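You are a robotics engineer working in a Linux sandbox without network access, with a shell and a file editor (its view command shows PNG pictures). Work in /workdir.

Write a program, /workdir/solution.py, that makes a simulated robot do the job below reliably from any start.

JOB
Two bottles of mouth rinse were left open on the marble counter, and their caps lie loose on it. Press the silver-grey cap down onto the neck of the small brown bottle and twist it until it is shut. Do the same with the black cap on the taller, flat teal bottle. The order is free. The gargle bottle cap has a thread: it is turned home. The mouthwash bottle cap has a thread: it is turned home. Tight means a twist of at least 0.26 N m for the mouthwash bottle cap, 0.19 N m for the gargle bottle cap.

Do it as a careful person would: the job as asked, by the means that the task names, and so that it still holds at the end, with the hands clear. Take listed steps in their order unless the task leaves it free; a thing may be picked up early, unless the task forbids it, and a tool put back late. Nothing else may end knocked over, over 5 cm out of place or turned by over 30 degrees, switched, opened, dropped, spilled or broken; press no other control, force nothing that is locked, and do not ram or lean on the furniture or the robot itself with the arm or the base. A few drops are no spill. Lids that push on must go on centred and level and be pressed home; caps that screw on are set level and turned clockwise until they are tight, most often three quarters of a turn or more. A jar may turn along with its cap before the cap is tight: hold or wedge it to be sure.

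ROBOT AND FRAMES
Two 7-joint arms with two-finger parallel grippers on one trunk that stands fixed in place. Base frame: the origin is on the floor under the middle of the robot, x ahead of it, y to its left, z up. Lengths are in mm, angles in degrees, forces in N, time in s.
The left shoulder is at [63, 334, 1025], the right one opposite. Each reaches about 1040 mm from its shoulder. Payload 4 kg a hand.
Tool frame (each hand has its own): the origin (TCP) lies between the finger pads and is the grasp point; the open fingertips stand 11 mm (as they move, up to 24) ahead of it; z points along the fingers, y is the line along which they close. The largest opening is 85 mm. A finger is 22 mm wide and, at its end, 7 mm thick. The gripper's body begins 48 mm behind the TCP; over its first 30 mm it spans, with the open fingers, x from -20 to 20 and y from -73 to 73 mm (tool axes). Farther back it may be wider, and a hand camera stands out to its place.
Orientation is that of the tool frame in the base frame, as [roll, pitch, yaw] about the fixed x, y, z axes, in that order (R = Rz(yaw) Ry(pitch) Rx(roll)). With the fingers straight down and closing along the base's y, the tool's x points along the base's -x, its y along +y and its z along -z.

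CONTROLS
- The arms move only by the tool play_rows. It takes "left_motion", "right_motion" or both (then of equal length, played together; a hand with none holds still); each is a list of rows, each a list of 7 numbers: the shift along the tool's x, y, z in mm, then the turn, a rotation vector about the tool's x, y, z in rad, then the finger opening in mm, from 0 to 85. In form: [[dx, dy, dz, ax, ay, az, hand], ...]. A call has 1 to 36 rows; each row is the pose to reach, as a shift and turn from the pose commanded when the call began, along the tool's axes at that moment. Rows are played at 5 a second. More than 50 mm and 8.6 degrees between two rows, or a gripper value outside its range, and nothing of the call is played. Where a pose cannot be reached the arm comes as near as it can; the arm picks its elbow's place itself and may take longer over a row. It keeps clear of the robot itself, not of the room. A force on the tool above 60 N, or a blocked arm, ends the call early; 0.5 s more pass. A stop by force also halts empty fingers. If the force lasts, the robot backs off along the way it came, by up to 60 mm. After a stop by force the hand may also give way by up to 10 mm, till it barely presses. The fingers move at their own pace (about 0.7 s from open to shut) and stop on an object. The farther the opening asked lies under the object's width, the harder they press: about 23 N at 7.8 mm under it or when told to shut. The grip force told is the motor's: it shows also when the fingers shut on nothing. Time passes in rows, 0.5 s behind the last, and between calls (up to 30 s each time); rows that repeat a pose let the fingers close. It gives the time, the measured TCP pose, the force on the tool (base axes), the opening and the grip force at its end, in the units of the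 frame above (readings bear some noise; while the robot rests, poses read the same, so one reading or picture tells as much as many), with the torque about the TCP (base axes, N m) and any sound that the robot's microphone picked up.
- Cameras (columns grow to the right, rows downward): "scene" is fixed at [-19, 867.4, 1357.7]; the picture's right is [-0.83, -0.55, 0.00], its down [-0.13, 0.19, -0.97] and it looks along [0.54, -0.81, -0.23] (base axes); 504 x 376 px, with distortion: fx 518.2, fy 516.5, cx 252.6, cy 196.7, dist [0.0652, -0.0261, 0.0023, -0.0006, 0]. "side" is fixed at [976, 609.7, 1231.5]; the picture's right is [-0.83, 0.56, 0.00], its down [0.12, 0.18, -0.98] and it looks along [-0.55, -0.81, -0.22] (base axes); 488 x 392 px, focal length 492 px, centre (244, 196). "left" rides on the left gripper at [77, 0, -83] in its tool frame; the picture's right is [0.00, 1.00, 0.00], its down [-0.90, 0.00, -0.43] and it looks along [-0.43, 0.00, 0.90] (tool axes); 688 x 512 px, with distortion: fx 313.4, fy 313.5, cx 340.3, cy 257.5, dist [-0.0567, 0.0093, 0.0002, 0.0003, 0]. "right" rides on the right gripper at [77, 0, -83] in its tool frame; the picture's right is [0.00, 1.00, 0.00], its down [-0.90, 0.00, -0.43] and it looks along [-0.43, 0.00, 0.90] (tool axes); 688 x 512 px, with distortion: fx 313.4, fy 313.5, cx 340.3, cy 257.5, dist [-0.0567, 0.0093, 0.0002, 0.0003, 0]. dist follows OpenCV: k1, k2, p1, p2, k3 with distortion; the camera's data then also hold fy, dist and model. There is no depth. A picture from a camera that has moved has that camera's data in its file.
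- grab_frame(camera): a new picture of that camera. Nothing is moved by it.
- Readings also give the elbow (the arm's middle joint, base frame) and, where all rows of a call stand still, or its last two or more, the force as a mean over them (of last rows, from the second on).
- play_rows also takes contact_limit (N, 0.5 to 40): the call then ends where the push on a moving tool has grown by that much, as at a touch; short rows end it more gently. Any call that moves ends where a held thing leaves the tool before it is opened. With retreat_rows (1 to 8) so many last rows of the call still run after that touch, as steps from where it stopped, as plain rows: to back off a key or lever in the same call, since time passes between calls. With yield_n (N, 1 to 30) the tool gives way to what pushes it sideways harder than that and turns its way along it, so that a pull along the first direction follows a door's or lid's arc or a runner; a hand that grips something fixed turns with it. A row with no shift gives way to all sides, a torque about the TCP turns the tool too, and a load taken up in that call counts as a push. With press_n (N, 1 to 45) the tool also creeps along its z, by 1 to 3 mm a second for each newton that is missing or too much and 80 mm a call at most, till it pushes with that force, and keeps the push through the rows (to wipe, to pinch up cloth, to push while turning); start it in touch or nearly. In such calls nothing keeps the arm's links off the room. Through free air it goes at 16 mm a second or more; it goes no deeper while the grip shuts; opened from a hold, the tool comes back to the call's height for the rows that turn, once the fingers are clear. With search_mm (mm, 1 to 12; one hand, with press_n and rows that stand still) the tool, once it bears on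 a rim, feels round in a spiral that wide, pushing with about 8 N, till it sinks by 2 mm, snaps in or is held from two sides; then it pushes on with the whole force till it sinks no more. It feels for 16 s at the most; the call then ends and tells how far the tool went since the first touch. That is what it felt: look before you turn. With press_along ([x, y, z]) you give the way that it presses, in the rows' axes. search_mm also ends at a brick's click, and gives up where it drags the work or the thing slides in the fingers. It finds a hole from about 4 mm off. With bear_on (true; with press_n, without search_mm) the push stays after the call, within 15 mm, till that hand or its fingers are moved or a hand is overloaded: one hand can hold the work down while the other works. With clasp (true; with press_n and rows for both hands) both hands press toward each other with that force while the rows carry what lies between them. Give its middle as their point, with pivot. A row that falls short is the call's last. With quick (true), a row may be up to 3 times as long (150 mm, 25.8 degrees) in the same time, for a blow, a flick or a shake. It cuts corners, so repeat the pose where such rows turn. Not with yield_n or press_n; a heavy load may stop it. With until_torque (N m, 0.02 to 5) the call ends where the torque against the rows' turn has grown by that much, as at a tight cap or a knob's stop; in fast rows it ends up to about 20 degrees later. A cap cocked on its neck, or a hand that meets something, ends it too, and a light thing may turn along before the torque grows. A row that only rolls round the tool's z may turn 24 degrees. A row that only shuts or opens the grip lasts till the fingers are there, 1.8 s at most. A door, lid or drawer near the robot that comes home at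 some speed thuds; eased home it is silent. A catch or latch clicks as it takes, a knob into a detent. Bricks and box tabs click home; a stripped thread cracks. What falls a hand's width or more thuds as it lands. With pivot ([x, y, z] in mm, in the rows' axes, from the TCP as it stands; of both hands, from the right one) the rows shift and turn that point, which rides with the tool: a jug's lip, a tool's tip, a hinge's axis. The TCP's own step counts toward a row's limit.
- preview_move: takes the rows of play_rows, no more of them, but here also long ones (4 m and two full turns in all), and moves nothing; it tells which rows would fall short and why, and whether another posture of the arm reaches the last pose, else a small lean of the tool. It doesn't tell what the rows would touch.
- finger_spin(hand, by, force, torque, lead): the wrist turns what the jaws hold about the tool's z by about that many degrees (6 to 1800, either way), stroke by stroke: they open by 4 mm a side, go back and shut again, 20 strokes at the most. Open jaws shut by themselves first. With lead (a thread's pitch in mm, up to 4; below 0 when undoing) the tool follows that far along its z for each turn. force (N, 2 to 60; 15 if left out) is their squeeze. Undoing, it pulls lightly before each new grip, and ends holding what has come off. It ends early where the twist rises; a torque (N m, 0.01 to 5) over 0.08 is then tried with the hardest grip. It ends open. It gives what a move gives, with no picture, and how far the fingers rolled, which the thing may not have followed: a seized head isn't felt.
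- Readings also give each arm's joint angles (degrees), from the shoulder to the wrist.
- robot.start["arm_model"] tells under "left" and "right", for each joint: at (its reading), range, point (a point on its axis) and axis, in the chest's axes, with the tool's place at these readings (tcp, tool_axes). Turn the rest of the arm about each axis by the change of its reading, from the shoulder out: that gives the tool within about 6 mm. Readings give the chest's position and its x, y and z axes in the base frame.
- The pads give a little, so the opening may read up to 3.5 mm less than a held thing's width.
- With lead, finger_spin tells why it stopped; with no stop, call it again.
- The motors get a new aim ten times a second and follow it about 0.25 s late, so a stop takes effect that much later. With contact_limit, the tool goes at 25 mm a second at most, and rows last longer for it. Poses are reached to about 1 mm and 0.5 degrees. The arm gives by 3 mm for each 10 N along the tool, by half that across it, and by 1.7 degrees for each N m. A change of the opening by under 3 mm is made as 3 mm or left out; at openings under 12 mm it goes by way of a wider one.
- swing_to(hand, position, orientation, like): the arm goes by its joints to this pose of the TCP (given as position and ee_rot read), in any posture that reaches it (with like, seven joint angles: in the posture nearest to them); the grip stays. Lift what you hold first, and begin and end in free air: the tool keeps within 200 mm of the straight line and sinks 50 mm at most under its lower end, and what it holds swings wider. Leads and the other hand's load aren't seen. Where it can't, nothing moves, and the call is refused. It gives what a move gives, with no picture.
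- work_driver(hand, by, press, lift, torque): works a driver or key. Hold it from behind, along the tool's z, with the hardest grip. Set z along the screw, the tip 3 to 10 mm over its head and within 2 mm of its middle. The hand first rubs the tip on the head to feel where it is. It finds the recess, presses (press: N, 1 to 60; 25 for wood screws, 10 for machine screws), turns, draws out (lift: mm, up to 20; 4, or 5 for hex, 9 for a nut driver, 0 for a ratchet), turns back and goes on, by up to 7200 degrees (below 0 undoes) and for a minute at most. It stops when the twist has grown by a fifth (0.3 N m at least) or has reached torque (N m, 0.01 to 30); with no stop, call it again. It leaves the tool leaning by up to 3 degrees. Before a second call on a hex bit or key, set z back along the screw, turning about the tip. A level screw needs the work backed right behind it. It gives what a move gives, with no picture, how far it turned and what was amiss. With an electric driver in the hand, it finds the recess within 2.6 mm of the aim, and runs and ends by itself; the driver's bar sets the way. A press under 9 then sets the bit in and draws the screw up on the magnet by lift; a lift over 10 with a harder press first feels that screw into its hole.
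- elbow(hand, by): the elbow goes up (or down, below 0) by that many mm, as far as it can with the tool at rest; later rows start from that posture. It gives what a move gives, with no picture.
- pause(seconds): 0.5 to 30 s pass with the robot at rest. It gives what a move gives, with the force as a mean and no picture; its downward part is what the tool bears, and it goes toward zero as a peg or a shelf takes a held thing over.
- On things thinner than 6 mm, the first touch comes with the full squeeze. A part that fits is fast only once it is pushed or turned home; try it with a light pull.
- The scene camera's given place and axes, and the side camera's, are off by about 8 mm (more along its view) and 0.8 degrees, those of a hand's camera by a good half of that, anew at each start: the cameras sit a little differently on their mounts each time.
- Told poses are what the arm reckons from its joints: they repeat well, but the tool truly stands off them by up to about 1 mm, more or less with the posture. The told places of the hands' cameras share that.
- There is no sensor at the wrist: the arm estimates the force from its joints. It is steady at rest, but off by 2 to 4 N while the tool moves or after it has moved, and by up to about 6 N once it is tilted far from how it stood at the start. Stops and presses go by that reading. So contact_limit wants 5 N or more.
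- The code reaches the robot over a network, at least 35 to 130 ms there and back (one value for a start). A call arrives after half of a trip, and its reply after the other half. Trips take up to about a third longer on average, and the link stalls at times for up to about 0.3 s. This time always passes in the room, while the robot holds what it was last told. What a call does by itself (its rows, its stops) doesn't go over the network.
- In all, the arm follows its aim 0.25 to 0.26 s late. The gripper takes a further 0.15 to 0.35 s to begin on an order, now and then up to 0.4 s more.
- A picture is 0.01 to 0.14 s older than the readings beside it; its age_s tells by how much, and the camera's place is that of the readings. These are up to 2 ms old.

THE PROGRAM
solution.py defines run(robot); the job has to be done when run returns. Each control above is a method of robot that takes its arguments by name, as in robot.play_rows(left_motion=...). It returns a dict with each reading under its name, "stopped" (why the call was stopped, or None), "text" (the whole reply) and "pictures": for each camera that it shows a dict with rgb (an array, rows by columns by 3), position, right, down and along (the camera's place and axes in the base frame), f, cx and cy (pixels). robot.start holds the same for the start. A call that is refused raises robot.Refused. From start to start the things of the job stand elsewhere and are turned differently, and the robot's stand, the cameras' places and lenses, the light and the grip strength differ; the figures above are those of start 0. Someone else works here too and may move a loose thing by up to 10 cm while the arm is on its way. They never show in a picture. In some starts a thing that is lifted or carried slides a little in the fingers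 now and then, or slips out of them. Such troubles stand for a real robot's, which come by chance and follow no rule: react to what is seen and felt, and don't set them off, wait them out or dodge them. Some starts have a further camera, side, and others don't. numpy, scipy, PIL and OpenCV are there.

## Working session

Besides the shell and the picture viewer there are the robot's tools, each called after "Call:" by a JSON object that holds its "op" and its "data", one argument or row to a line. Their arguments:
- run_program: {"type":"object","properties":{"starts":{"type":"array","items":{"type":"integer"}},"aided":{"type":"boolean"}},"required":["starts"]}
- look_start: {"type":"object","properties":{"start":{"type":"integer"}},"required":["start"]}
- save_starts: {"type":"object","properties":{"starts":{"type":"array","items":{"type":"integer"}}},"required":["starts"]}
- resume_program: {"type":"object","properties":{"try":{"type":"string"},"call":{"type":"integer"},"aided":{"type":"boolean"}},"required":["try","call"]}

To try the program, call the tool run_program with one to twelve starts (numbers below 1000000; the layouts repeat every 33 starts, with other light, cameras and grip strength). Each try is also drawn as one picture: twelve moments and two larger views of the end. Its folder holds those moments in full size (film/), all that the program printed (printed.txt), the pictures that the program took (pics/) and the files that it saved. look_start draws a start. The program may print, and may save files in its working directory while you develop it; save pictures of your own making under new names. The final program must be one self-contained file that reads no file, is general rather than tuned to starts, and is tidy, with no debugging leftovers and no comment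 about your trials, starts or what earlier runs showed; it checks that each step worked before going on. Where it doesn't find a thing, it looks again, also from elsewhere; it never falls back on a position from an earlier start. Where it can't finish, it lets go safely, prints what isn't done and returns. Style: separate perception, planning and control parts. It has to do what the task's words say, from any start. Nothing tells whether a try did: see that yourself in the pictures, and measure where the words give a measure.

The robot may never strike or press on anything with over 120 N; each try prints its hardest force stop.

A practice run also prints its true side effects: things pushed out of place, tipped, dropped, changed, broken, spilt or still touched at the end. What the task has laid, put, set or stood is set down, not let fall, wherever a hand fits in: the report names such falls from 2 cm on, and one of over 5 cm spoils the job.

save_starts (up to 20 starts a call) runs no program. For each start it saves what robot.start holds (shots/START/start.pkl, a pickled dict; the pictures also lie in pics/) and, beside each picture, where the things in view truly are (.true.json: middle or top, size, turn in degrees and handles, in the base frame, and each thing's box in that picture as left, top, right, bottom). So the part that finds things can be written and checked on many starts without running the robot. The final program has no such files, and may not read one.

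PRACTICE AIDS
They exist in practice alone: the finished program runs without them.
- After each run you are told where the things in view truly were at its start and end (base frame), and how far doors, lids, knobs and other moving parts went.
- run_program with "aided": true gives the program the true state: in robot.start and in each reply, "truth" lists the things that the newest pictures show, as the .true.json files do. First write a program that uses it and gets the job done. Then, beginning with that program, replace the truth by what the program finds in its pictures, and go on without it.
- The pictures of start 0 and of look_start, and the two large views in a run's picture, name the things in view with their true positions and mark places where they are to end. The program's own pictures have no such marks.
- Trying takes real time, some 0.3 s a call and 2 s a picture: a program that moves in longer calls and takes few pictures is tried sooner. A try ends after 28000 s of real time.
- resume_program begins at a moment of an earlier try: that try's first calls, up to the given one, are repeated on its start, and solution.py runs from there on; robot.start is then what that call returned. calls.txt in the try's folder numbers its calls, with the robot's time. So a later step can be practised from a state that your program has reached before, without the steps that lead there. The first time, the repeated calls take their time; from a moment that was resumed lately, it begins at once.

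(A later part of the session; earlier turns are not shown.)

```bash
cd /workdir && sed -n 160,420p runs/033_start102/log.txt | cut -c1-260
```

```text
    track gargle bottle None
>>> the gargle bottle isn't where it was; letting go and looking again
176 364s let_go/withdraw/set_fingers r  p [ 697.7   88.6 1000.1] F [-1.2 -1.5  2.3] Mz 0.32 -0.35 oy -70.0 w 85.2 j [ 52  48   9  97 -46 -49  20] 
177 367s let_go/withdraw r  p [ 698.2   88.2 1139.3] F [ 0.  -1.9  2.2] Mz 0.38 -0.35 oy -70.0 w 85.2 j [ 55  34  13  91 -61 -35  41] 
178 370s let_go/withdraw r  p [ 621.3 -271.  1169.3] F [-0.9 -2.6  1.6] Mz 0.38 -0.43 oy -70.0 w 85.2 j [  3   6   8 129  34 -39 -25] 
179 376s let_go/withdraw/swing r  p [ 440.1 -470.2 1200.1] F [-0.5 -0.7  1.9] Mz -0.07 -0.41 oy -70.0 w 85.2 j [-19 -15   1 104   0  51   0] 
180 376s let_go/withdraw/set_fingers r  p [ 439.9 -470.2 1200.3] F [-0.5 -0.7  1.9] Mz -0.07 -0.41 oy -70.0 w 85.2 j [-19 -15   1 104   0  51   0] 
181 377s let_go/withdraw/set_fingers l  p [ 440.1  470.2 1200.3] F [0.5 1.3 0.5] Mz -0.41 -0.06 oy -109.8 w 84.7 j [-20 -15   1 104   0  51   1] 
182 381s survey l  p [ 519.8   59.6 1148.7] F [0.1 0.9 0.5] Mz -0.34 0.03 oy -109.9 w 84.7 j [ 11  22 -58  86  61  79 -88] 
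184 survey PIC left g[831,48,904]y71t0 m[773,-53,945]y105t0 gC[657,163,860]y27t180 mC[644,-167,867]y45t90
185 384s survey l  p [ 589.9  200.4 1169.7] F [-1.4 -0.6 -1.4] Mz -0.09 0.02 oy -109.8 w 84.7 j [-37  34 -89  75  44  75 -19] 
187 survey PIC left g[831,48,904]y71t0 m[773,-53,945]y105t0 gC[657,163,860]y27t180
188 387s survey l  p [ 690.3  229.8 1144.3] F [-2.1  0.8 -1.7] Mz -0.16 -0.03 oy -109.8 w 84.7 j [-35  48 -89  66  50  70  -2] 
190 survey PIC left g[831,48,904]y71t0 m[773,-53,945]y105t0 gC[657,163,860]y27t180
191 393s survey/swing l  p [ 439.3  470.2 1199.8] F [ 0.7  1.1 -0.1] Mz -0.27 -0.04 oy -109.8 w 84.7 j [-21 -15   0 104  -1  51   1] 
192 396s survey r  p [ 521.4  -59.7 1151.3] F [-0.9 -1.1  0.8] Mz 0.08 -0.37 oy -69.9 w 85.2 j [ 11  22 -57  85  61  79 -88] 
194 survey PIC right g[831,48,904]y71t0 m[773,-53,945]y105t0 mC[644,-167,867]y45t90 gC[657,163,860]y27t180
195 400s survey r  p [ 590.3 -199.7 1170. ] F [-1.7  0.1  1.1] Mz -0.11 -0.22 oy -69.9 w 85.2 j [-37  34 -88  75  44  75 -18] 
197 survey PIC right g[831,48,904]y71t0 m[773,-53,945]y105t0 mC[644,-167,867]y45t90
198 403s survey r  p [ 690.  -230.2 1144.9] F [-3.6 -1.8  0.3] Mz -0.03 -0.22 oy -69.9 w 85.2 j [-35  47 -88  66  50  69  -1] 
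200 survey PIC right g[831,48,904]y71t0 m[773,-53,945]y105t0 mC[644,-167,867]y45t90
201 409s survey/swing r  p [ 439.6 -470.3 1200.7] F [-0.1 -0.2  0.7] Mz -0.17 -0.26 oy -69.9 w 85.2 j [-21 -15   0 104  -1  51   1] 
    world 849.1 570.0 g[832.6  48.5]0 gC[657.2 161.8]64 m[773.5 -53.2]-76 mCL[ 645.8 -168.5]-44
202 428s shift/take/approach/swing l  p [ 620.1  269.8 1170.6] F [-0.7  3.9  0.5] Mz -0.8 -0.11 oy -110.0 w 84.7 j [  1   5   6 129  32 -38 -23] 
203 429s shift/take/approach/set_fingers l  p [ 620.2  270.  1170.4] F [-0.7  3.8  0.4] Mz -0.78 -0.11 oy -110.0 w 84.7 j [  1   5   6 129  32 -38 -23] 
204 431s shift/take/approach l  p [ 758.3   91.2 1139.6] F [-2.6  1.1 -0.2] Mz -0.15 -0.14 oy -110.0 w 84.7 j [ -1  28 -18  94  54 -14 -41] 
206 shift/take/approach PIC left g[831,48,904]y71t0 m[773,-53,945]y105t0 gC[657,163,860]y27t180 mC[644,-167,867]y45t90
    track gargle bottle moved [ 0.6 -1.5  0. ] 0.0 err [ 2.2 -1.  -0.9] e 0.57 c 0.51
207 434s shift/take/approach l {'contact_limit': 14.0} p [ 758.2   92.2 1100.5] F [-2.8  2.2 -0.5] Mz -0.22 -0.13 oy -110.0 w 84.7 j [  4  30 -11  97  46 -20 -33] 
209 shift/take/approach PIC left g[831,48,904]y71t0 m[773,-53,945]y105t0 gC[657,163,860]y27t180 mC[644,-167,867]y45t90
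    track gargle bottle moved [ 0.8 -1.4  0. ] 0.0 err [ 2.4 -0.9 -0.9] e 0.56 c 0.50
210 438s shift/take/approach l {'contact_limit': 14.0} p [ 758.7   91.2 1063.9] F [-2.2  1.8  0. ] Mz -0.14 -0.13 oy -110.0 w 84.7 j [  8  32  -6 100  39 -26 -26] 
212 shift/take/approach PIC left g[831,48,904]y71t0 m[773,-53,945]y105t0 gC[657,163,860]y27t180 mC[644,-167,867]y45t90
    track gargle bottle moved [ 1.3 -1.5  0. ] 0.0 err [ 2.9 -1.  -0.9] e 0.56 c 0.52
213 441s shift/take/approach l {'contact_limit': 14.0} p [ 758.8   91.2 1025. ] F [-1.9  1.6 -1.4] Mz -0.21 -0.14 oy -110.0 w 84.7 j [  9  36  -3 102  34 -31 -22] 
215 shift/take/approach PIC left g[831,48,904]y71t0 m[773,-53,945]y105t0 gC[657,163,860]y27t180 mC[644,-167,867]y45t90
    track gargle bottle moved [-1.   0.4  0. ] 0.0 err [ 0.6  0.9 -0.9] e 0.57 c 0.46
216 444s shift/take/approach l {'contact_limit': 14.0} p [758.9  91.3 987.5] F [-2.4  1.9 -0.5] Mz -0.2 -0.13 oy -110.0 w 84.7 j [ 12  40   0 104  31 -37 -20] 
218 shift/take/approach PIC left g[831,48,904]y71t0 m[773,-53,945]y105t0 gC[657,163,860]y27t180 mC[644,-167,867]y45t90
    track gargle bottle moved [-1.1  0.3  0. ] 0.0 err [ 0.4  0.8 -0.9] e 0.58 c 0.43
219 448s shift/take/approach l {'contact_limit': 14.0} p [759.1  91.8 949.3] F [-1.9  3.6  0.1] Mz -0.45 -0.13 oy -110.0 w 84.7 j [ 12  45   2 104  28 -42 -16] 
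221 shift/take/aim PIC left g[831,48,904]y71t0 m[773,-53,945]y105t0 gC[657,163,860]y27t180 mC[644,-167,867]y45t90
    track gargle bottle moved [-0.6  0.   0. ] 0.0 err [ 1.   0.5 -0.9] e 0.61 c 0.54
222 452s shift/take l {'contact_limit': 14.0} p [793.1  72.1 930.7] F [-1.9  1.4  1.1] Mz -0.21 -0.13 oy -110.0 w 84.7 j [ 14  50   2  97  27 -39 -16] 
224 shift/take/aim PIC left g[831,48,904]y71t0 m[773,-53,945]y105t0 gC[657,163,860]y27t180 mC[644,-167,867]y45t90
    track gargle bottle moved [-0.8  0.5  0. ] 0.0 err [ 0.2  1.  -0.9] e 0.62 c 0.49
225 455s shift/take l {'contact_limit': 14.0} p [826.4  51.2 911.3] F [-1.6  1.4 -0.5] Mz -0.18 -0.1 oy -110.0 w 84.7 j [ 15  54   1  88  27 -35 -17] 
227 shift/take/aim PIC left g[831,48,904]y71t0 m[773,-53,945]y105t0 gC[657,163,860]y27t180 mC[644,-167,867]y45t90
    track gargle bottle moved [-0.2  0.   0.5] 0.0 err [-0.   1.  -0.4] e 0.65 c 0.49
228 459s shift/take/close_on/grip/set_fingers l  p [826.7  51.6 911.8] F [-2.8  1.   1.9] Mz -0.06 -0.09 oy -110.0 w 52.8 j [ 14  54   0  88  28 -35 -18] 
229 460s shift/bring/carry/haul l {'contact_limit': 10.0} p [825.4  52.2 924.6] F [-1.5  1.2 -3.4] Mz -0.28 -0.1 oy -110.0 w 52.8 j [ 14  53   0  89  27 -34 -18] 
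230 463s shift/bring/carry/haul l {'contact_limit': 10.0} p [788.2  51.6 933.2] F [-0.2  2.9  2. ] Mz -0.5 -0.1 oy -110.0 w 52.1 j [ 16  49   1  97  24 -38 -15] 
231 466s shift/bring/carry/haul l {'contact_limit': 10.0} p [724.   58.  941.9] F [ 0.4  2.  -1.8] Mz -0.51 -0.11 oy -110.0 w 52.1 j [ 64  53  38  97 -74 -27  23] 
232 469s shift/bring/set_down l {'contact_limit': 10.0} p [725.3  58.4 937.6] F [0.9 2.1 0.9] Mz -0.56 -0.06 oy -110.0 w 52.1 j [ 63  54  38  97 -73 -28  20] ["stopped in row 8 (left hand): the force on the tool changed by as much as was asked; the commanded p
233 470s shift/bring/set_down/set_fingers l  p [723.8  58.4 938. ] F [ 0.2  2.1 -0.3] Mz -0.58 -0.06 oy -110.0 w 62.9 j [ 63  54  38  97 -74 -28  22] 
234 471s shift/bring/set_down l  p [724.8  58.5 911.5] F [-0.3  1.4  0.4] Mz -0.35 -0.06 oy -110.0 w 62.9 j [ 62  57  36  97 -71 -29  17] 
235 472s shift/withdraw/set_fingers l  p [724.6  58.3 911.6] F [-0.3  1.5  0.5] Mz -0.36 -0.06 oy -110.0 w 85.2 j [ 62  57  36  97 -71 -29  17] 
236 475s shift/withdraw l  p [645.5  43.8 950.9] F [-1.3  1.4  0.1] Mz -0.43 -0.06 oy -110.0 w 85.2 j [ 72  48  37 107 -78 -33  22] 
237 477s shift/withdraw l  p [ 646.2   43.5 1140.1] F [-1.   1.9  0.2] Mz -0.58 -0.07 oy -110.0 w 85.2 j [  73   28   36   96 -106  -38   70] 
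238 480s shift/withdraw l  p [ 619.6  270.8 1169.1] F [-2.5  1.4 -1.5] Mz -0.25 -0.06 oy -109.9 w 85.2 j [  3   5   9 129  33 -38 -24] 
239 486s shift/withdraw/swing l  p [ 439.9  470.3 1199.8] F [0.9 1.2 0.6] Mz -0.28 -0.16 oy -110.0 w 85.2 j [-19 -15   1 104   0  50   0] 
240 486s shift/withdraw/set_fingers l  p [ 440.   470.4 1199.7] F [0.9 1.2 0.7] Mz -0.29 -0.15 oy -110.0 w 85.2 j [-19 -15   1 104   0  50   0] 
241 490s survey l  p [ 519.1   59.1 1150. ] F [-1.3  2.1  0.6] Mz -0.4 -0.18 oy -110.0 w 85.2 j [ 11  21 -57  85  60  78 -88] 
243 survey PIC left g[731,58,904]y115t0 m[773,-53,945]y105t0 gC[657,163,860]y27t180 mC[644,-167,867]y45t90
244 494s survey l  p [ 590.7  200.1 1169.6] F [-0.9  1.1 -0.5] Mz -0.07 -0.15 oy -110.0 w 85.2 j [-36  32 -85  74  41  74 -17] 
246 survey PIC left g[731,58,904]y115t0 m[773,-53,945]y105t0 gC[657,163,860]y27t180
247 496s survey l  p [ 689.9  229.9 1145.4] F [-2.2  1.3 -0.4] Mz -0.17 -0.17 oy -110.0 w 85.2 j [-35  46 -85  66  46  68   1] 
249 survey PIC left g[731,58,904]y115t0 m[773,-53,945]y105t0 gC[657,163,860]y27t180
250 502s survey/swing l  p [ 440.   469.9 1200.2] F [0.3 1.1 0.4] Mz -0.36 -0.21 oy -110.0 w 85.2 j [-21 -15   0 104  -1  51   1] 
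251 505s survey r  p [ 519.7  -59.1 1149.8] F [-1.1 -1.4  0.6] Mz 0.04 -0.15 oy -69.8 w 85.2 j [ 11  22 -57  85  61  79 -88] 
253 survey PIC right g[731,58,904]y115t0 m[773,-53,945]y105t0 mC[644,-167,867]y45t90 gC[657,163,860]y27t180
254 509s survey r  p [ 590.2 -200.3 1169.4] F [-1.6  0.8  0.3] Mz -0.17 -0.14 oy -69.9 w 85.2 j [-37  34 -88  75  43  74 -18] 
256 survey PIC right g[731,58,904]y115t0 m[773,-53,945]y105t0 mC[644,-167,867]y45t90
257 512s survey r  p [ 690.8 -229.5 1144.2] F [-1.1 -1.2  0.8] Mz -0.16 -0.15 oy -69.8 w 85.2 j [-35  47 -87  66  49  69   0] 
259 survey PIC right g[731,58,904]y115t0 m[773,-53,945]y105t0 mC[644,-167,867]y45t90
260 518s survey/swing r  p [ 439.9 -470.5 1199.9] F [-1.2 -0.2  0.3] Mz 0.06 -0.17 oy -69.9 w 85.2 j [-21 -15   0 104  -1  51   1] 
    world 849.6 570.0 g[731.8  58.3]40 gC[657.2 161.8]64 m[773.3 -53.2]-76 mCL[ 646.  -168.2]-45
261 536s hold_at_station/take/approach/swing r  p [ 620.  -270.3 1170.1] F [-1.1 -2.5  2.2] Mz 0.42 -0.19 oy -69.8 w 85.2 j [ -1   6   4 129  32 -38 -24] 
262 537s hold_at_station/take/approach/set_fingers r  p [ 620.  -270.3 1170. ] F [-1.1 -2.6  2.3] Mz 0.43 -0.19 oy -69.8 w 85.2 j [ -1   6   4 129  32 -38 -24] 
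263 540s hold_at_station/take/approach r  p [ 639.9   58.5 1138.5] F [-1.5 -1.5  0.2] Mz 0.21 -0.27 oy -69.8 w 85.2 j [ 73  34  29  96 -82 -41  48] 
265 hold_at_station/take/approach PIC right g[731,58,904]y115t0 m[773,-53,945]y105t0 gC[657,163,860]y27t180 mC[644,-167,867]y45t90
266 543s hold_at_station/take/approach r {'contact_limit': 14.0} p [ 640.6   57.9 1104.7] F [ 0.  -2.2  2.3] Mz 0.27 -0.26 oy -69.8 w 85.2 j [ 73  37  29  98 -78 -42  41] 
268 hold_at_station/take/approach PIC right g[731,58,904]y115t0 m[773,-53,945]y105t0 gC[657,163,860]y27t180 mC[644,-167,867]y45t90
    track gargle bottle moved [ 1.9 -1.   0. ] 0.0 err [ 2.7 -0.6 -0.4] e 0.56 c 0.40
269 546s hold_at_station/take/approach r {'contact_limit': 14.0} p [ 640.6   57.6 1069.9] F [-0.8 -1.8  1.5] Mz 0.27 -0.26 oy -69.8 w 85.2 j [ 73  41  28 100 -74 -44  33] 
271 hold_at_station/take/approach PIC right g[731,58,904]y115t0 m[773,-53,945]y105t0 gC[657,163,860]y27t180 mC[644,-167,867]y45t90
    track gargle bottle moved [ 2.6 -1.4  0. ] 0.0 err [ 3.4 -1.1 -0.4] e 0.58 c 0.48
272 550s hold_at_station/take/approach r {'contact_limit': 14.0} p [ 640.    57.2 1035.5] F [-0.9 -2.2  2.6] Mz 0.19 -0.26 oy -69.8 w 85.2 j [ 72  44  28 101 -70 -45  27] 
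274 hold_at_station/take/approach PIC right g[731,58,904]y115t0 m[773,-53,945]y105t0 gC[657,163,860]y27t180 mC[644,-167,867]y45t90
    track gargle bottle moved [ 2.6 -1.2  0. ] 0.0 err [ 3.4 -0.9 -0.4] e 0.58 c 0.51
275 553s hold_at_station/take/approach r {'contact_limit': 14.0} p [ 639.6   57.1 1000.5] F [-1.4 -1.1  1.8] Mz 0.34 -0.27 oy -69.8 w 85.2 j [ 71  48  27 102 -68 -47  21] 
277 hold_at_station/take/approach PIC right g[731,58,904]y115t0 m[773,-53,945]y105t0 gC[657,163,860]y27t180 mC[644,-167,867]y45t90
    track gargle bottle moved [ 1.  -0.5  0. ] 0.0 err [ 1.7 -0.2 -0.4] e 0.57 c 0.58
278 556s hold_at_station/take/approach r {'contact_limit': 14.0} p [641.2  57.9 966.3] F [-1.  -2.8  2.2] Mz 0.52 -0.26 oy -69.8 w 85.2 j [ 72  52  27 102 -67 -48  16] 
280 hold_at_station/take/approach PIC right g[731,58,904]y115t0 m[773,-53,945]y105t0 gC[657,163,860]y27t180 mC[644,-167,867]y45t90
    track gargle bottle moved [ 1.2 -0.5  0. ] 0.0 err [ 2.  -0.2 -0.4] e 0.56 c 0.67
281 559s hold_at_station/take/approach r {'contact_limit': 14.0} p [639.8  57.2 931.4] F [-1.4 -1.6  3.7] Mz 0.42 -0.26 oy -69.8 w 85.2 j [ 71  57  26 102 -65 -50  12] 
283 hold_at_station/take/aim PIC right g[731,58,904]y115t0 m[773,-53,945]y105t0 gC[657,163,860]y27t180 mC[644,-167,867]y45t90
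    track gargle bottle moved [ 1.5 -0.5  0. ] 0.0 err [ 2.2 -0.2 -0.4] e 0.56 c 0.69
284 563s hold_at_station/take r {'contact_limit': 14.0} p [683.1  58.2 919. ] F [-1.1 -2.5  1.7] Mz 0.5 -0.26 oy -69.8 w 85.2 j [ 67  60  26  96 -63 -47  12] 
286 hold_at_station/take/aim PIC right g[731,58,904]y115t0 m[773,-53,945]y105t0 gC[657,163,860]y27t180 mC[644,-167,867]y45t90
    track gargle bottle moved [-0.2  0.   0. ] 0.0 err [ 2.1 -0.2 -0.4] e 0.54 c 0.69
287 567s hold_at_station/take r {'contact_limit': 14.0} p [725.5  56.8 906.6] F [-0.4 -1.4  2.2] Mz 0.27 -0.26 oy -69.8 w 85.2 j [ 63  63  27  89 -63 -44  14] 
289 hold_at_station/take/aim PIC right g[731,58,904]y115t0 m[773,-53,945]y105t0 gC[657,163,860]y27t180 mC[644,-167,867]y45t90
    track gargle bottle moved [-1.9  0.   0.5] 0.0 err [ 0.1 -0.2  0.1] e 0.55 c 0.66
290 569s hold_at_station/take/close_on r  p [723.3  58.5 907.6] F [-0.3 -1.7  1.6] Mz 0.29 -0.26 oy -69.8 w 85.2 j [ 63  63  27  90 -62 -44  13] 
291 571s hold_at_station/take/close_on/grip/set_fingers r  p [723.4  58.4 908. ] F [-0.2 -1.7  1.8] Mz 0.28 -0.27 oy -69.8 w 53.5 j [ 63  63  27  90 -62 -44  13] 
292 572s hold_at_station/bring/carry/haul r {'contact_limit': 10.0} p [723.   57.4 921.2] F [-0.9 -1.7 -0.9] Mz 0.27 -0.27 oy -69.8 w 53.5 j [ 63  61  27  90 -62 -43  14] 
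293 577s hold_at_station/bring/carry/haul r {'contact_limit': 10.0} p [638.1  77.3 939.9] F [-0.7 -2.8  0.7] Mz 0.45 -0.26 oy -69.9 w 53.5 j [ 61  52  21 112 -27 -56  -7] 
294 580s hold_at_station/bring/set_down r {'contact_limit': 10.0} p [638.1  77.8 908.1] F [-1.4 -2.3  2.6] Mz 0.35 -0.26 oy -69.8 w 53.5 j [ 60  56  20 112 -28 -60  -9] 
295 582s hold_at_station/bring/set_down/set_fingers r  p [638.   77.4 907.1] F [-1.  -2.8  2.8] Mz 0.37 -0.27 oy -69.8 w 62.9 j [ 60  56  20 112 -28 -60  -9] 
296 582s hold_at_station/bring/set_down r  p [638.   77.3 907.1] F [-0.7 -2.4  2.4] Mz 0.33 -0.26 oy -69.8 w 62.9 j [ 60  56  20 112 -27 -60  -9] 
298 hold_at_station/take_anew/aim PIC right g[646,81,904]y135t0 m[773,-53,945]y105t0 gC[657,163,860]y27t180 mC[644,-167,867]y45t90
    track gargle bottle moved [-0.4  0.   0.4] 0.0 err [-0.9 -1.   0.5] e 0.61 c 0.58
299 586s hold_at_station/take_anew/close_on/grip/set_fingers r  p [637.8  77.3 907.2] F [-0.5 -2.3  2.2] Mz 0.31 -0.26 oy -69.8 w 53.5 j [ 60  56  20 112 -27 -59  -9] 
301 hold_at_station/aim PIC right g[646,81,904]y135t0 m[773,-53,945]y105t0 gC[657,163,860]y27t180 mC[644,-167,867]y45t90
    track gargle bottle moved [0.2 0.  0. ] 0.0 err [-0.7 -1.   0.5] e 0.60 c 0.58
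302 589s fetch/take/approach/swing l  p [ 500.   320.9 1180.1] F [-0.9  3.   0.2] Mz -0.42 0.32 oy -70.1 w 85.2 j [-11 -10 -10 104  -3  46   1] 
< truncated lines 119-150 >
....6] F [-1.5  1.6  0.5] Mz -0.15 0.02 oy -110.0 w 85.2 j [  5  32 -45  56  39  80 -42] 
338 survey PIC left g[646,81,904]y135t0 m[773,-53,945]y105t0 gC[613,129,860]y34t180 mC[644,-167,867]y45t90
339 655s survey l  p [ 659.5  290.  1149.2] F [-1.9  1.5  0.9] Mz 0.01 0.1 oy -110.0 w 85.2 j [-45  48 -81  61  21  73  44] 
341 survey PIC left g[646,81,904]y135t0 m[773,-53,945]y105t0 gC[613,129,860]y34t180
342 660s survey/swing l  p [ 439.4  469.9 1200.3] F [ 0.   2.  -0.4] Mz -0.37 0.13 oy -110.0 w 85.2 j [-21 -15   0 104  -1  51   1] 
343 663s survey r  p [ 540.5 -148.5 1136.2] F [-1.4 -1.5  0.7] Mz 0.0 -0.37 oy -69.9 w 85.2 j [-14  -1 -42 111  34  24 -44] 
345 survey PIC right g[646,81,904]y135t0 m[773,-53,945]y105t0 mC[644,-167,867]y45t90 gC[613,129,860]y34t180
346 666s survey r  p [ 639.9 -110.4 1149.9] F [-0.7 -1.   0.8] Mz -0.09 -0.36 oy -69.9 w 85.2 j [  6  31 -41  57  36  78 -41] 
348 survey PIC right g[646,81,904]y135t0 m[773,-53,945]y105t0 mC[644,-167,867]y45t90 gC[613,129,860]y34t180
349 671s survey r  p [ 660.7 -289.5 1149.5] F [-1.3 -0.9  0.5] Mz -0.04 -0.39 oy -69.9 w 85.2 j [-44  46 -76  60  17  73  47] 
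351 survey PIC right g[646,81,904]y135t0 m[773,-53,945]y105t0 mC[644,-167,867]y45t90
352 676s survey/swing r  p [ 440.1 -469.5 1200.1] F [ 0.1 -0.7  0.5] Mz -0.11 -0.24 oy -69.9 w 85.2 j [-20 -15   1 104   0  51   0] 
    world 850.5 570.0 g[646.2  80.5]60 gC[613.5 128.5]48 m[773.7 -53.5]-76 mCL[ 646.  -168.2]-44
353 688s right_cap/turn_over/take/approach/swing r  p [ 500.2 -320.1 1179.9] F [-1.  -1.7  1.5] Mz 0.04 -0.23 oy -69.9 w 85.2 j [-10 -10 -10 104  -2  46   1] 
354 689s right_cap/turn_over/take/approach/set_fingers r  p [ 500.2 -319.6 1179.8] F [-1.4 -1.4  1.5] Mz 0.06 -0.24 oy -69.9 w 62.4 j [-10 -10 -10 104  -2  46   1] 
355 692s right_cap/turn_over/take/approach r  p [ 645.5 -167.8 1070.4] F [-1.  -0.9  1.1] Mz -0.13 -0.27 oy -69.9 w 62.4 j [ 11  47 -18  33  13 102 -65] 
356 699s right_cap/turn_over/take/approach r {'contact_limit': 14.0} p [ 646.4 -168.6  922.1] F [-0.9  0.2  0.9] Mz 0.05 -0.29 oy -69.9 w 62.4 j [  8  48 -17  58  12  75 -67] 
358 right_cap/turn_over/take/aim PIC right g[646,81,904]y135t0 m[773,-53,945]y105t0 mC[644,-167,867]y45t90 gC[613,129,860]y34t180
    track mouthwash bottle cap moved [-0.4 -0.6  0. ] -0.8 err [ 1.6 -1.8  2.5] e 0.60 c 0.82
359 702s right_cap/turn_over/take r {'contact_limit': 14.0} p [ 645.3 -168.4  899.9] F [-1.  -0.1 -0.7] Mz 0.03 -0.29 oy -69.9 w 62.4 j [  8  48 -16  61  13  72 -68] 
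361 right_cap/turn_over/take/aim PIC right g[646,81,904]y135t0 m[773,-53,945]y105t0 mC[644,-167,867]y45t90 gC[613,129,860]y34t180
    track mouthwash bottle cap moved [-0.3  0.   0. ] 0.3 err [ 1.3 -1.8  2.5] e 0.61 c 0.82
362 705s right_cap/turn_over/take r {'contact_limit': 14.0} p [ 645.2 -168.5  877. ] F [ 0.6 -0.2 -0.1] Mz 0.0 -0.28 oy -69.9 w 62.4 j [  7  50 -17  62  14  70 -68] 
364 right_cap/turn_over/take/aim PIC right g[646,81,904]y135t0 m[773,-53,945]y105t0 mC[644,-167,867]y45t90 gC[613,129,860]y34t180
    track mouthwash bottle cap moved [0.3 0.  0. ] 0.6 err [ 1.6 -1.8  2.5] e 0.61 c 0.80
365 708s right_cap/turn_over/take/close_on/grip/set_fingers r  p [ 645.4 -168.4  877.3] F [ 0.6 -0.1 -0.1] Mz 0.01 -0.3 oy -69.9 w 33.6 j [  7  50 -17  62  14  70 -68] 
366 709s right_cap/turn_over/bring/carry r  p [ 645.6 -168.8  891.8] F [ 0.2  0.9 -0.7] Mz -0.02 -0.28 oy -69.9 w 33.6 j [  8  49 -17  62  14  71 -68] 
367 710s right_cap/turn_over/bring/carry r  p [ 646.1 -169.2  891.6] F [ 0.   0.5 -0.1] Mz -0.06 -0.29 oy -69.9 w 33.6 j [  7  49 -17  61  14  71 -68] 
368 712s right_cap/turn_over/bring/set_down r {'contact_limit': 10.0} p [ 646.2 -168.5  876.7] F [-0.1 -0.7  1.6] Mz -0.03 -0.28 oy -69.9 w 33.6 j [  8  50 -17  62  14  69 -68] 
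369 714s right_cap/turn_over/bring/set_down/set_fingers r  p [ 646.1 -168.5  876.7] F [-0.3 -0.6  1.3] Mz -0.04 -0.29 oy -69.9 w 43.2 j [  8  50 -17  62  14  69 -68] 
370 714s right_cap/turn_over/bring/set_down r  p [ 646.1 -168.5  876.7] F [-0.2 -0.7  1.4] Mz -0.04 -0.29 oy -69.9 w 43.2 j [  8  50 -17  62  14  69 -68] 
371 716s right_cap/turn_over r  p [ 649.8 -173.2  885.7] F [-0.8 -0.2  0.9] Mz -0.19 -0.28 oy -69.9 w 43.2 j [  1  59 -22  46   5  86 -59] 
372 718s right_cap/turn_over/grip/set_fingers r  p [ 649.8 -173.4  885.4] F [-0.9 -0.3  0.9] Mz -0.19 -0.28 oy -69.9 w 33.6 j [  1  59 -22  46   5  86 -59] 
373 719s right_cap/turn_over r  p [ 649.1 -172.6  894.5] F [-0.3  0.8 -0.8] Mz -0.1 -0.29 oy -69.9 w 33.6 j [  1  58 -22  44   5  88 -59] 
374 724s right_cap/turn_over r  p [ 634.7 -158.   886.5] F [-0.1  0.2  0.9] Mz -0.24 -0.31 oy -69.9 w 33.6 j [  56   54   20   91   61   54 -133] 
375 726s right_cap/turn_over r  p [ 634.8 -157.6  874.5] F [-0.9 -0.3  3.5] Mz -0.07 -0.3 oy -69.9 w 33.6 j [  56   55   20   90   61   54 -134] 
376 727s right_cap/turn_over/set_fingers r  p [ 634.8 -157.6  874.4] F [-0.8 -0.3  1.9] Mz -0.06 -0.31 oy -69.9 w 43.2 j [  56   55   20   90   61   54 -134] 
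377 731s right_cap/turn_over r  p [ 647.  -169.2  881.8] F [ 0.   0.4 -0.1] Mz -0.04 -0.27 oy -69.9 w 43.2 j [  8  50 -17  62  14  70 -68] 
378 733s right_cap/turn_over/withdraw/set_fingers r  p [ 646.7 -169.2  882.9] F [-0.1  0.4 -0.4] Mz -0.04 -0.28 oy -69.9 w 62.4 j [  8  50 -17  62  14  70 -68] 
379 735s right_cap/turn_over/withdraw r  p [ 646.5 -168.5  927.4] F [-0.5 -0.4  0.1] Mz -0.11 -0.29 oy -69.9 w 62.4 j [  7  48 -18  58  14  76 -68] 
380 736s right_cap/turn_over/withdraw r  p [ 646.3 -170.1 1070.2] F [-0.5 -0.2  0.4] Mz -0.04 -0.3 oy -69.9 w 62.4 j [ 10  46 -17  34  12 101 -64] 
381 740s right_cap/turn_over/withdraw r  p [ 500.6 -320.7 1180.5] F [-1.1 -1.2  0.6] Mz 0.01 -0.39 oy -69.9 w 62.4 j [-10 -10 -10 104  -2  46   1] 
382 742s right_cap/turn_over/withdraw/swing r  p [ 440.8 -469.6 1199.7] F [-0.5  0.1  0.6] Mz -0.04 -0.45 oy -69.9 w 62.4 j [-21 -15   0 104  -1  51   1] 
383 744s right_cap/turn_over/withdraw/set_fingers r  p [ 439.5 -469.8 1200. ] F [-0.7  0.2  0.8] Mz -0.04 -0.45 oy -69.9 w 85.2 j [-21 -15   0 104  -1  51   2] 
384 747s survey l  p [ 539.1  149.7 1133.3] F [-1.1  1.5 -1.5] Mz -0.35 0.0 oy -109.9 w 85.2 j [-18   0 -46 111  35  25 -44] 
386 survey PIC left g[646,81,904]y135t0 m[773,-53,945]y105t0 gC[613,129,860]y34t180 mC[647,-171,860]y-46t180
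387 750s survey l  p [ 640.1  109.2 1150. ] F [0.8 2.1 0.1] Mz -0.24 0.06 oy -109.9 w 85.2 j [  6  31 -41  57  36  79 -40] 
389 survey PIC left g[646,81,904]y135t0 m[773,-53,945]y105t0 gC[613,129,860]y34t180 mC[647,-171,860]y-46t180
390 754s survey l  p [ 659.9  289.6 1149.7] F [-0.4  1.3 -1.2] Mz -0.09 0.1 oy -109.9 w 85.2 j [-45  46 -76  61  16  72  47] 
392 survey PIC left g[646,81,904]y135t0 m[773,-53,945]y105t0 gC[613,129,860]y34t180
393 760s survey/swing l  p [ 440.1  470.  1200.3] F [0.8 2.  0.1] Mz -0.33 0.08 oy -109.9 w 85.2 j [-20 -15   1 104   0  51   1] 
394 763s survey r  p [ 541.  -150.6 1134.4] F [-0.7 -1.3  1.2] Mz 0.08 -0.39 oy -70.0 w 85.2 j [-17   0 -45 110  34  26 -44] 
396 survey PIC right g[646,81,904]y135t0 m[773,-53,945]y105t0 mC[647,-171,860]y-46t180 gC[613,129,860]y34t180
397 766s survey r  p [ 639.9 -109.1 1150.1] F [-0.7 -1.2  0.8] Mz -0.02 -0.44 oy -70.0 w 85.2 j [  5  32 -45  57  39  79 -42] 
399 survey PIC right g[646,81,904]y135t0 m[773,-53,945]y105t0 mC[647,-171,860]y-46t180 gC[613,129,860]y34t180
400 770s survey r  p [ 660.1 -290.  1149.7] F [-1.6 -0.6 -0.1] Mz -0.07 -0.41 oy -70.0 w 85.2 j [-45  48 -82  61  22  73  44] 
402 survey PIC right g[646,81,904]y135t0 m[773,-53,945]y105t0 mC[647,-171,860]y-46t180
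403 776s survey/swing r  p [ 439.4 -470.  1200.5] F [-0.3 -1.2  0.4] Mz 0.0 -0.38 oy -70.0 w 85.2 j [-20 -15   0 104   0  51   1] 
    world 850.5 570.0 g[646.3  80.7]60 gC[613.8 128.5]48 m[773.7 -53.2]-76 mC[ 648.2 -171.5]-44
404 793s hold_at_station/take/approach/swing l  p [ 620.5  270.4 1170. ] F [-0.9  2.1 -0.2] Mz -0.33 0.02 oy -109.9 w 85.2 j [ -5   6   0 129  31 -38 -22] 
405 794s hold_at_station/take/approach/set_fingers l  p [ 620.5  270.2 1169.9] F [-1.   1.8 -0.2] Mz -0.3 0.03 oy -109.9 w 85.2 j [ -4   6   0 129  31 -38 -22] 
406 798s hold_at_station/take/approach l  p [ 767.4  -35.9 1140. ] F [-2.   2.6 -1.6] Mz 0.12 0.02 oy -109.9 w 85.2 j [  4  53  -7  53 100 -64 -77] 
408 hold_at_station/take/approach PIC left g[646,81,904]y135t0 m[773,-53,945]y105t0 mC[647,-171,860]y-46t180 gC[613,129,860]y34t180
409 801s hold_at_station/take/approach l {'contact_limit': 14.0} p [ 769.1  -35.9 1102. ] F [-2.4  2.8 -0.3] Mz 0.12 0.01 oy -109.9 w 85.2 j [  3  55  -8  56  98 -64 -71] 
411 hold_at_station/take/aim PIC left g[646,81,904]y135t0 m[773,-53,945]y105t0 mC[647,-171,860]y-46t180 gC[613,129,860]y34t180
    track mouthwash bottle moved [-1.   0.4  0. ] -1.6 err [-0.3  0.1  0.5] e 0.57 c 0.55
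412 805s hold_at_station/take l {'contact_limit': 14.0} p [ 769.   -39.2 1042.9] F [-2.3  1.2  0. ] Mz 0.11 0.05 oy -109.9 w 85.2 j [  3  60  -8  58  96 -64 -65] 
414 hold_at_station/take/aim PIC left g[646,81,904]y135t0 m[773,-53,945]y105t0 mC[647,-171,860]y-46t180 gC[613,129,860]y34t180
    track mouthwash bottle moved [-0.4  0.8  0. ] 1.6 err [-0.7  0.9  0.5] e 0.60 c 0.85
415 810s hold_at_station/take l {'contact_limit': 14.0} p [771.  -43.1 984.5] F [-2.   0.9 -0.2] Mz 0.18 0.02 oy -109.9 w 85.2 j [  3  64  -9  60  93 -62 -58] 
417 hold_at_station/take/aim PIC left g[646,81,904]y135t0 m[773,-53,945]y105t0 mC[647,-171,860]y-46t180 gC[613,129,860]y34t180
    track mouthwash bottle moved [ 0.5 -0.8 -1.6] 0.6 err [-0.2  0.1 -1.1] e 0.62 c 0.69
418 815s hold_at_station/take/close_on l  p [770.2 -45.2 983.5] F [-1.8  1.3 -0.1] Mz 0.11 0.03 oy -109.9 w 85.2 j [  3  64 -10  61  93 -61 -57] 
419 817s hold_at_station/take/close_on/grip/set_fingers l  p [770.4 -44.8 983.6] F [-1.8  1.5 -0.1] Mz 0.1 0.03 oy -109.9 w 41.5 j [  3  64 -10  61  93 -61 -57] 
420 819s hold_at_station/bring/carry/haul l {'contact_limit': 10.0} p [ 770.8  -43.9 1020.9] F [-1.6  2.   0.4] Mz -0.03 0.01 oy -109.9 w 41.5 j [  3  61  -9  60  94 -61 -61] 
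421 823s hold_at_station/bring/carry/haul l {'contact_limit': 10.0} p [ 697.7  -74.6 1030. ] F [0.3 3.1 4.2] Mz -0.19 0.0 oy -109.9 w 39.1 j [  6  47 -16  93  61 -45 -28] 
422 828s hold_at_station/bring/carry/haul l {'contact_limit': 10.0} p [ 600.7  -52.5 1033.8] F [-1.7  1.2 -4.3] Mz -0.06 0.0 oy -109.9 w 37.9 j [  5  38 -17 113  52 -52 -17] 
423 830s hold_at_station/bring/set_down l {'contact_limit': 10.0} p [ 600.1  -54.7 1032.8] F [-3.5  1.6 -0.4] Mz -0.03 -0.03 oy -109.9 w 37.9 j [  5  39 -17 113  50 -52 -15] ["stopped in row 9 (left hand): the force on the tool changed by as much as was asked;
424 831s hold_at_station/bring/set_down/set_fingers l  p [ 601.   -53.2 1031.7] F [-2.6  2.6 -0.8] Mz -0.08 -0.01 oy -109.9 w 51.6 j [  5  39 -17 113  51 -52 -15] 
425 834s hold_at_station/bring/set_down l  p [601.4 -52.8 987.9] F [-3.9  1.2  5.5] Mz 0.32 0.0 oy -109.9 w 52.8 j [  6  44 -16 114  48 -57  -8] 
426 834s hold_at_station/bring/set_down l  p [602.  -51.9 988.1] F [-3.5  2.5 11.2] Mz 0.32 0.0 oy -109.9 w 52.8 j [  6  45 -16 114  48 -57  -8] 
428 hold_at_station/take_anew/aim PIC left g[646,81,904]y135t0 m[630,-73,947]y110t23 mC[647,-171,860]y-46t180 gC[613,129,860]y34t180
    track mouthwash bottle moved [8.4 1.6 1.3] 6.1 err [-16.4  14.4   4.2] e 0.32 c 0.12
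429 840s hold_at_station/take_anew/close_on l  p [606.9 -51.5 980.6] F [-3.6  0.7 -0.4] Mz -0.02 -0.02 oy -109.9 w 58.8 j [  9  44 -15 117  38 -56  -5] ['stopped in row 3 (left hand): the held thing left the tool; the commanded pose is now the measured one']
>>> the left hand was stopped in row 3 (left hand): the held thing left the tool; the commanded pose is now the measured one; letting go and looking again
430 842s let_go/withdraw/set_fingers l  p [607.1 -51.2 980.8] F [-3.7  1.4 -1.4] Mz -0.09 -0.01 oy -109.9 w 85.2 j [  9  44 -15 117  37 -56  -5] 
431 844s let_go/withdraw l  p [ 558.1   16.8 1007.2] F [-3.1  1.5 -2.5] Mz 0.04 0.05 oy -109.9 w 85.2 j [  1  36 -15 129  44 -62  -5] ['heard: thud, thud']
432 846s let_go/withdraw l  p [ 558.    15.9 1140.4] F [-1.   2.9 -0.8] Mz -0.3 -0.01 oy -109.9 w 85.2 j [ -5  17 -20 121  58 -45 -32] 
433 848s let_go/withdraw l  p [ 620.3  270.3 1169.5] F [-2.3  2.1  0.1] Mz -0.4 0.02 oy -109.9 w 85.2 j [-13   6  -9 128  32 -38 -21] 
434 853s let_go/withdraw/swing l  p [ 439.8  469.8 1200.3] F [-0.3  1.4  0.3] Mz -0.33 0.0 oy -109.9 w 85.2 j [-18 -15   2 104   1  51   0] 
435 854s let_go/withdraw/set_fingers l  p [ 440.   470.  1200.1] F [-0.4  1.4  0.3] Mz -0.33 -0.01 oy -109.9 w 85.2 j [-18 -15   2 104   1  51   0] 
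436 855s let_go/withdraw/set_fingers r  p [ 440.  -469.9 1200.2] F [-1.6 -0.3  1.3] Mz -0.01 -0.33 oy -70.1 w 85.2 j [-20 -15   0 104   0  51   1] 
437 858s survey l  p [ 520.4   59.8 1149.4] F [-0.5  2.5 -0.4] Mz -0.42 -0.03 oy -109.9 w 85.2 j [ 11  22 -57  85  61  79 -88] 
439 survey PIC left g[646,81,904]y135t0 m[174,-113,67]y131t90 gC[613,129,860]y34t180 mC[647,-171,860]y-46t180
440 862s survey l  p [ 590.3  199.6 1170.3] F [-1.4 -0.2 -0.6] Mz -0.08 -0.07 oy -109.9 w 85.2 j [-37  34 -89  75  44  75 -19] 
442 survey PIC left g[646,81,904]y135t0 m[174,-113,67]y131t90 gC[613,129,860]y34t180
443 864s survey l  p [ 690.3  229.4 1144.5] F [-2.5  2.7 -2.9] Mz -0.27 -0.08 oy -109.9 w 85.2 j [-34  47 -88  66  49  70  -1] 
445 survey PIC left g[646,81,904]y135t0 m[174,-113,67]y131t90 gC[613,129,860]y34t180
446 870s survey/swing l  p [ 439.9  470.2 1200.1] F [ 0.4  1.2 -0.7] Mz -0.25 -0.03 oy -109.9 w 85.2 j [-20 -15   1 104   0  51   0] 
447 874s survey r  p [ 520.2  -60.2 1149.8] F [-1.5 -2.5  0. ] Mz 0.04 -0.29 oy -70.0 w 85.2 j [ 11  22 -58  86  61  78 -88] 
449 survey PIC right g[646,81,904]y135t0 m[174,-113,67]y131t90 mC[647,-171,860]y-46t180 gC[613,129,860]y34t180
450 877s survey r  p [ 589.8 -200.1 1170.7] F [ 0.  -0.2 -0.5] Mz -0.16 -0.38 oy -70.0 w 85.2 j [-36  34 -88  74  44  76 -19] 
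452 survey PIC right g[646,81,904]y135t0 m[174,-113,67]y131t90 mC[647,-171,860]y-46t180
453 880s survey r  p [ 689.6 -229.7 1144.5] F [-0.5 -1.   1.2] Mz -0.05 -0.4 oy -70.0 w 85.2 j [-35  47 -88  66  49  70  -1] 
455 survey PIC right g[646,81,904]y135t0 m[174,-113,67]y131t90 mC[647,-171,860]y-46t180
456 886s survey/swing r  p [ 440.  -470.3 1200.2] F [-0.4  0.   1.4] Mz -0.17 -0.33 oy -70.0 w 85.2 j [-21 -15   0 104  -1  51   1] 
    world 850.2 570.0 g[646.6  79.8]60 gC[613.8 128.2]48 mC[ 648.2 -171.2]-44
>>> the mouthwash bottle doesn't show; letting go and looking again
457 893s let_go/withdraw/set_fingers l  p [ 440.2  470.2 1200.1] F [-0.8  1.7  0.4] Mz -0.33 -0.17 oy -110.0 w 85.2 j [-20 -15   1 104   0  51   0] 
458 893s let_go/withdraw/set_fingers r  p [ 440.3 -470.2 1200. ] F [-0.6  0.   1.4] Mz -0.17 -0.32 oy -70.0 w 85.2 j [-21 -15   0 104  -1  51   1] 
459 896s survey l  p [ 539.9  149.4 1135.8] F [-0.7  1.4  0.7] Mz -0.41 -0.08 oy -110.0 w 85.2 j [-16  -1 -44 111  34  25 -43] 
461 survey PIC left g[646,81,904]y135t0 m[174,-113,67]y131t90 gC[613,129,860]y34t180 mC[647,-171,860]y-46t180
```

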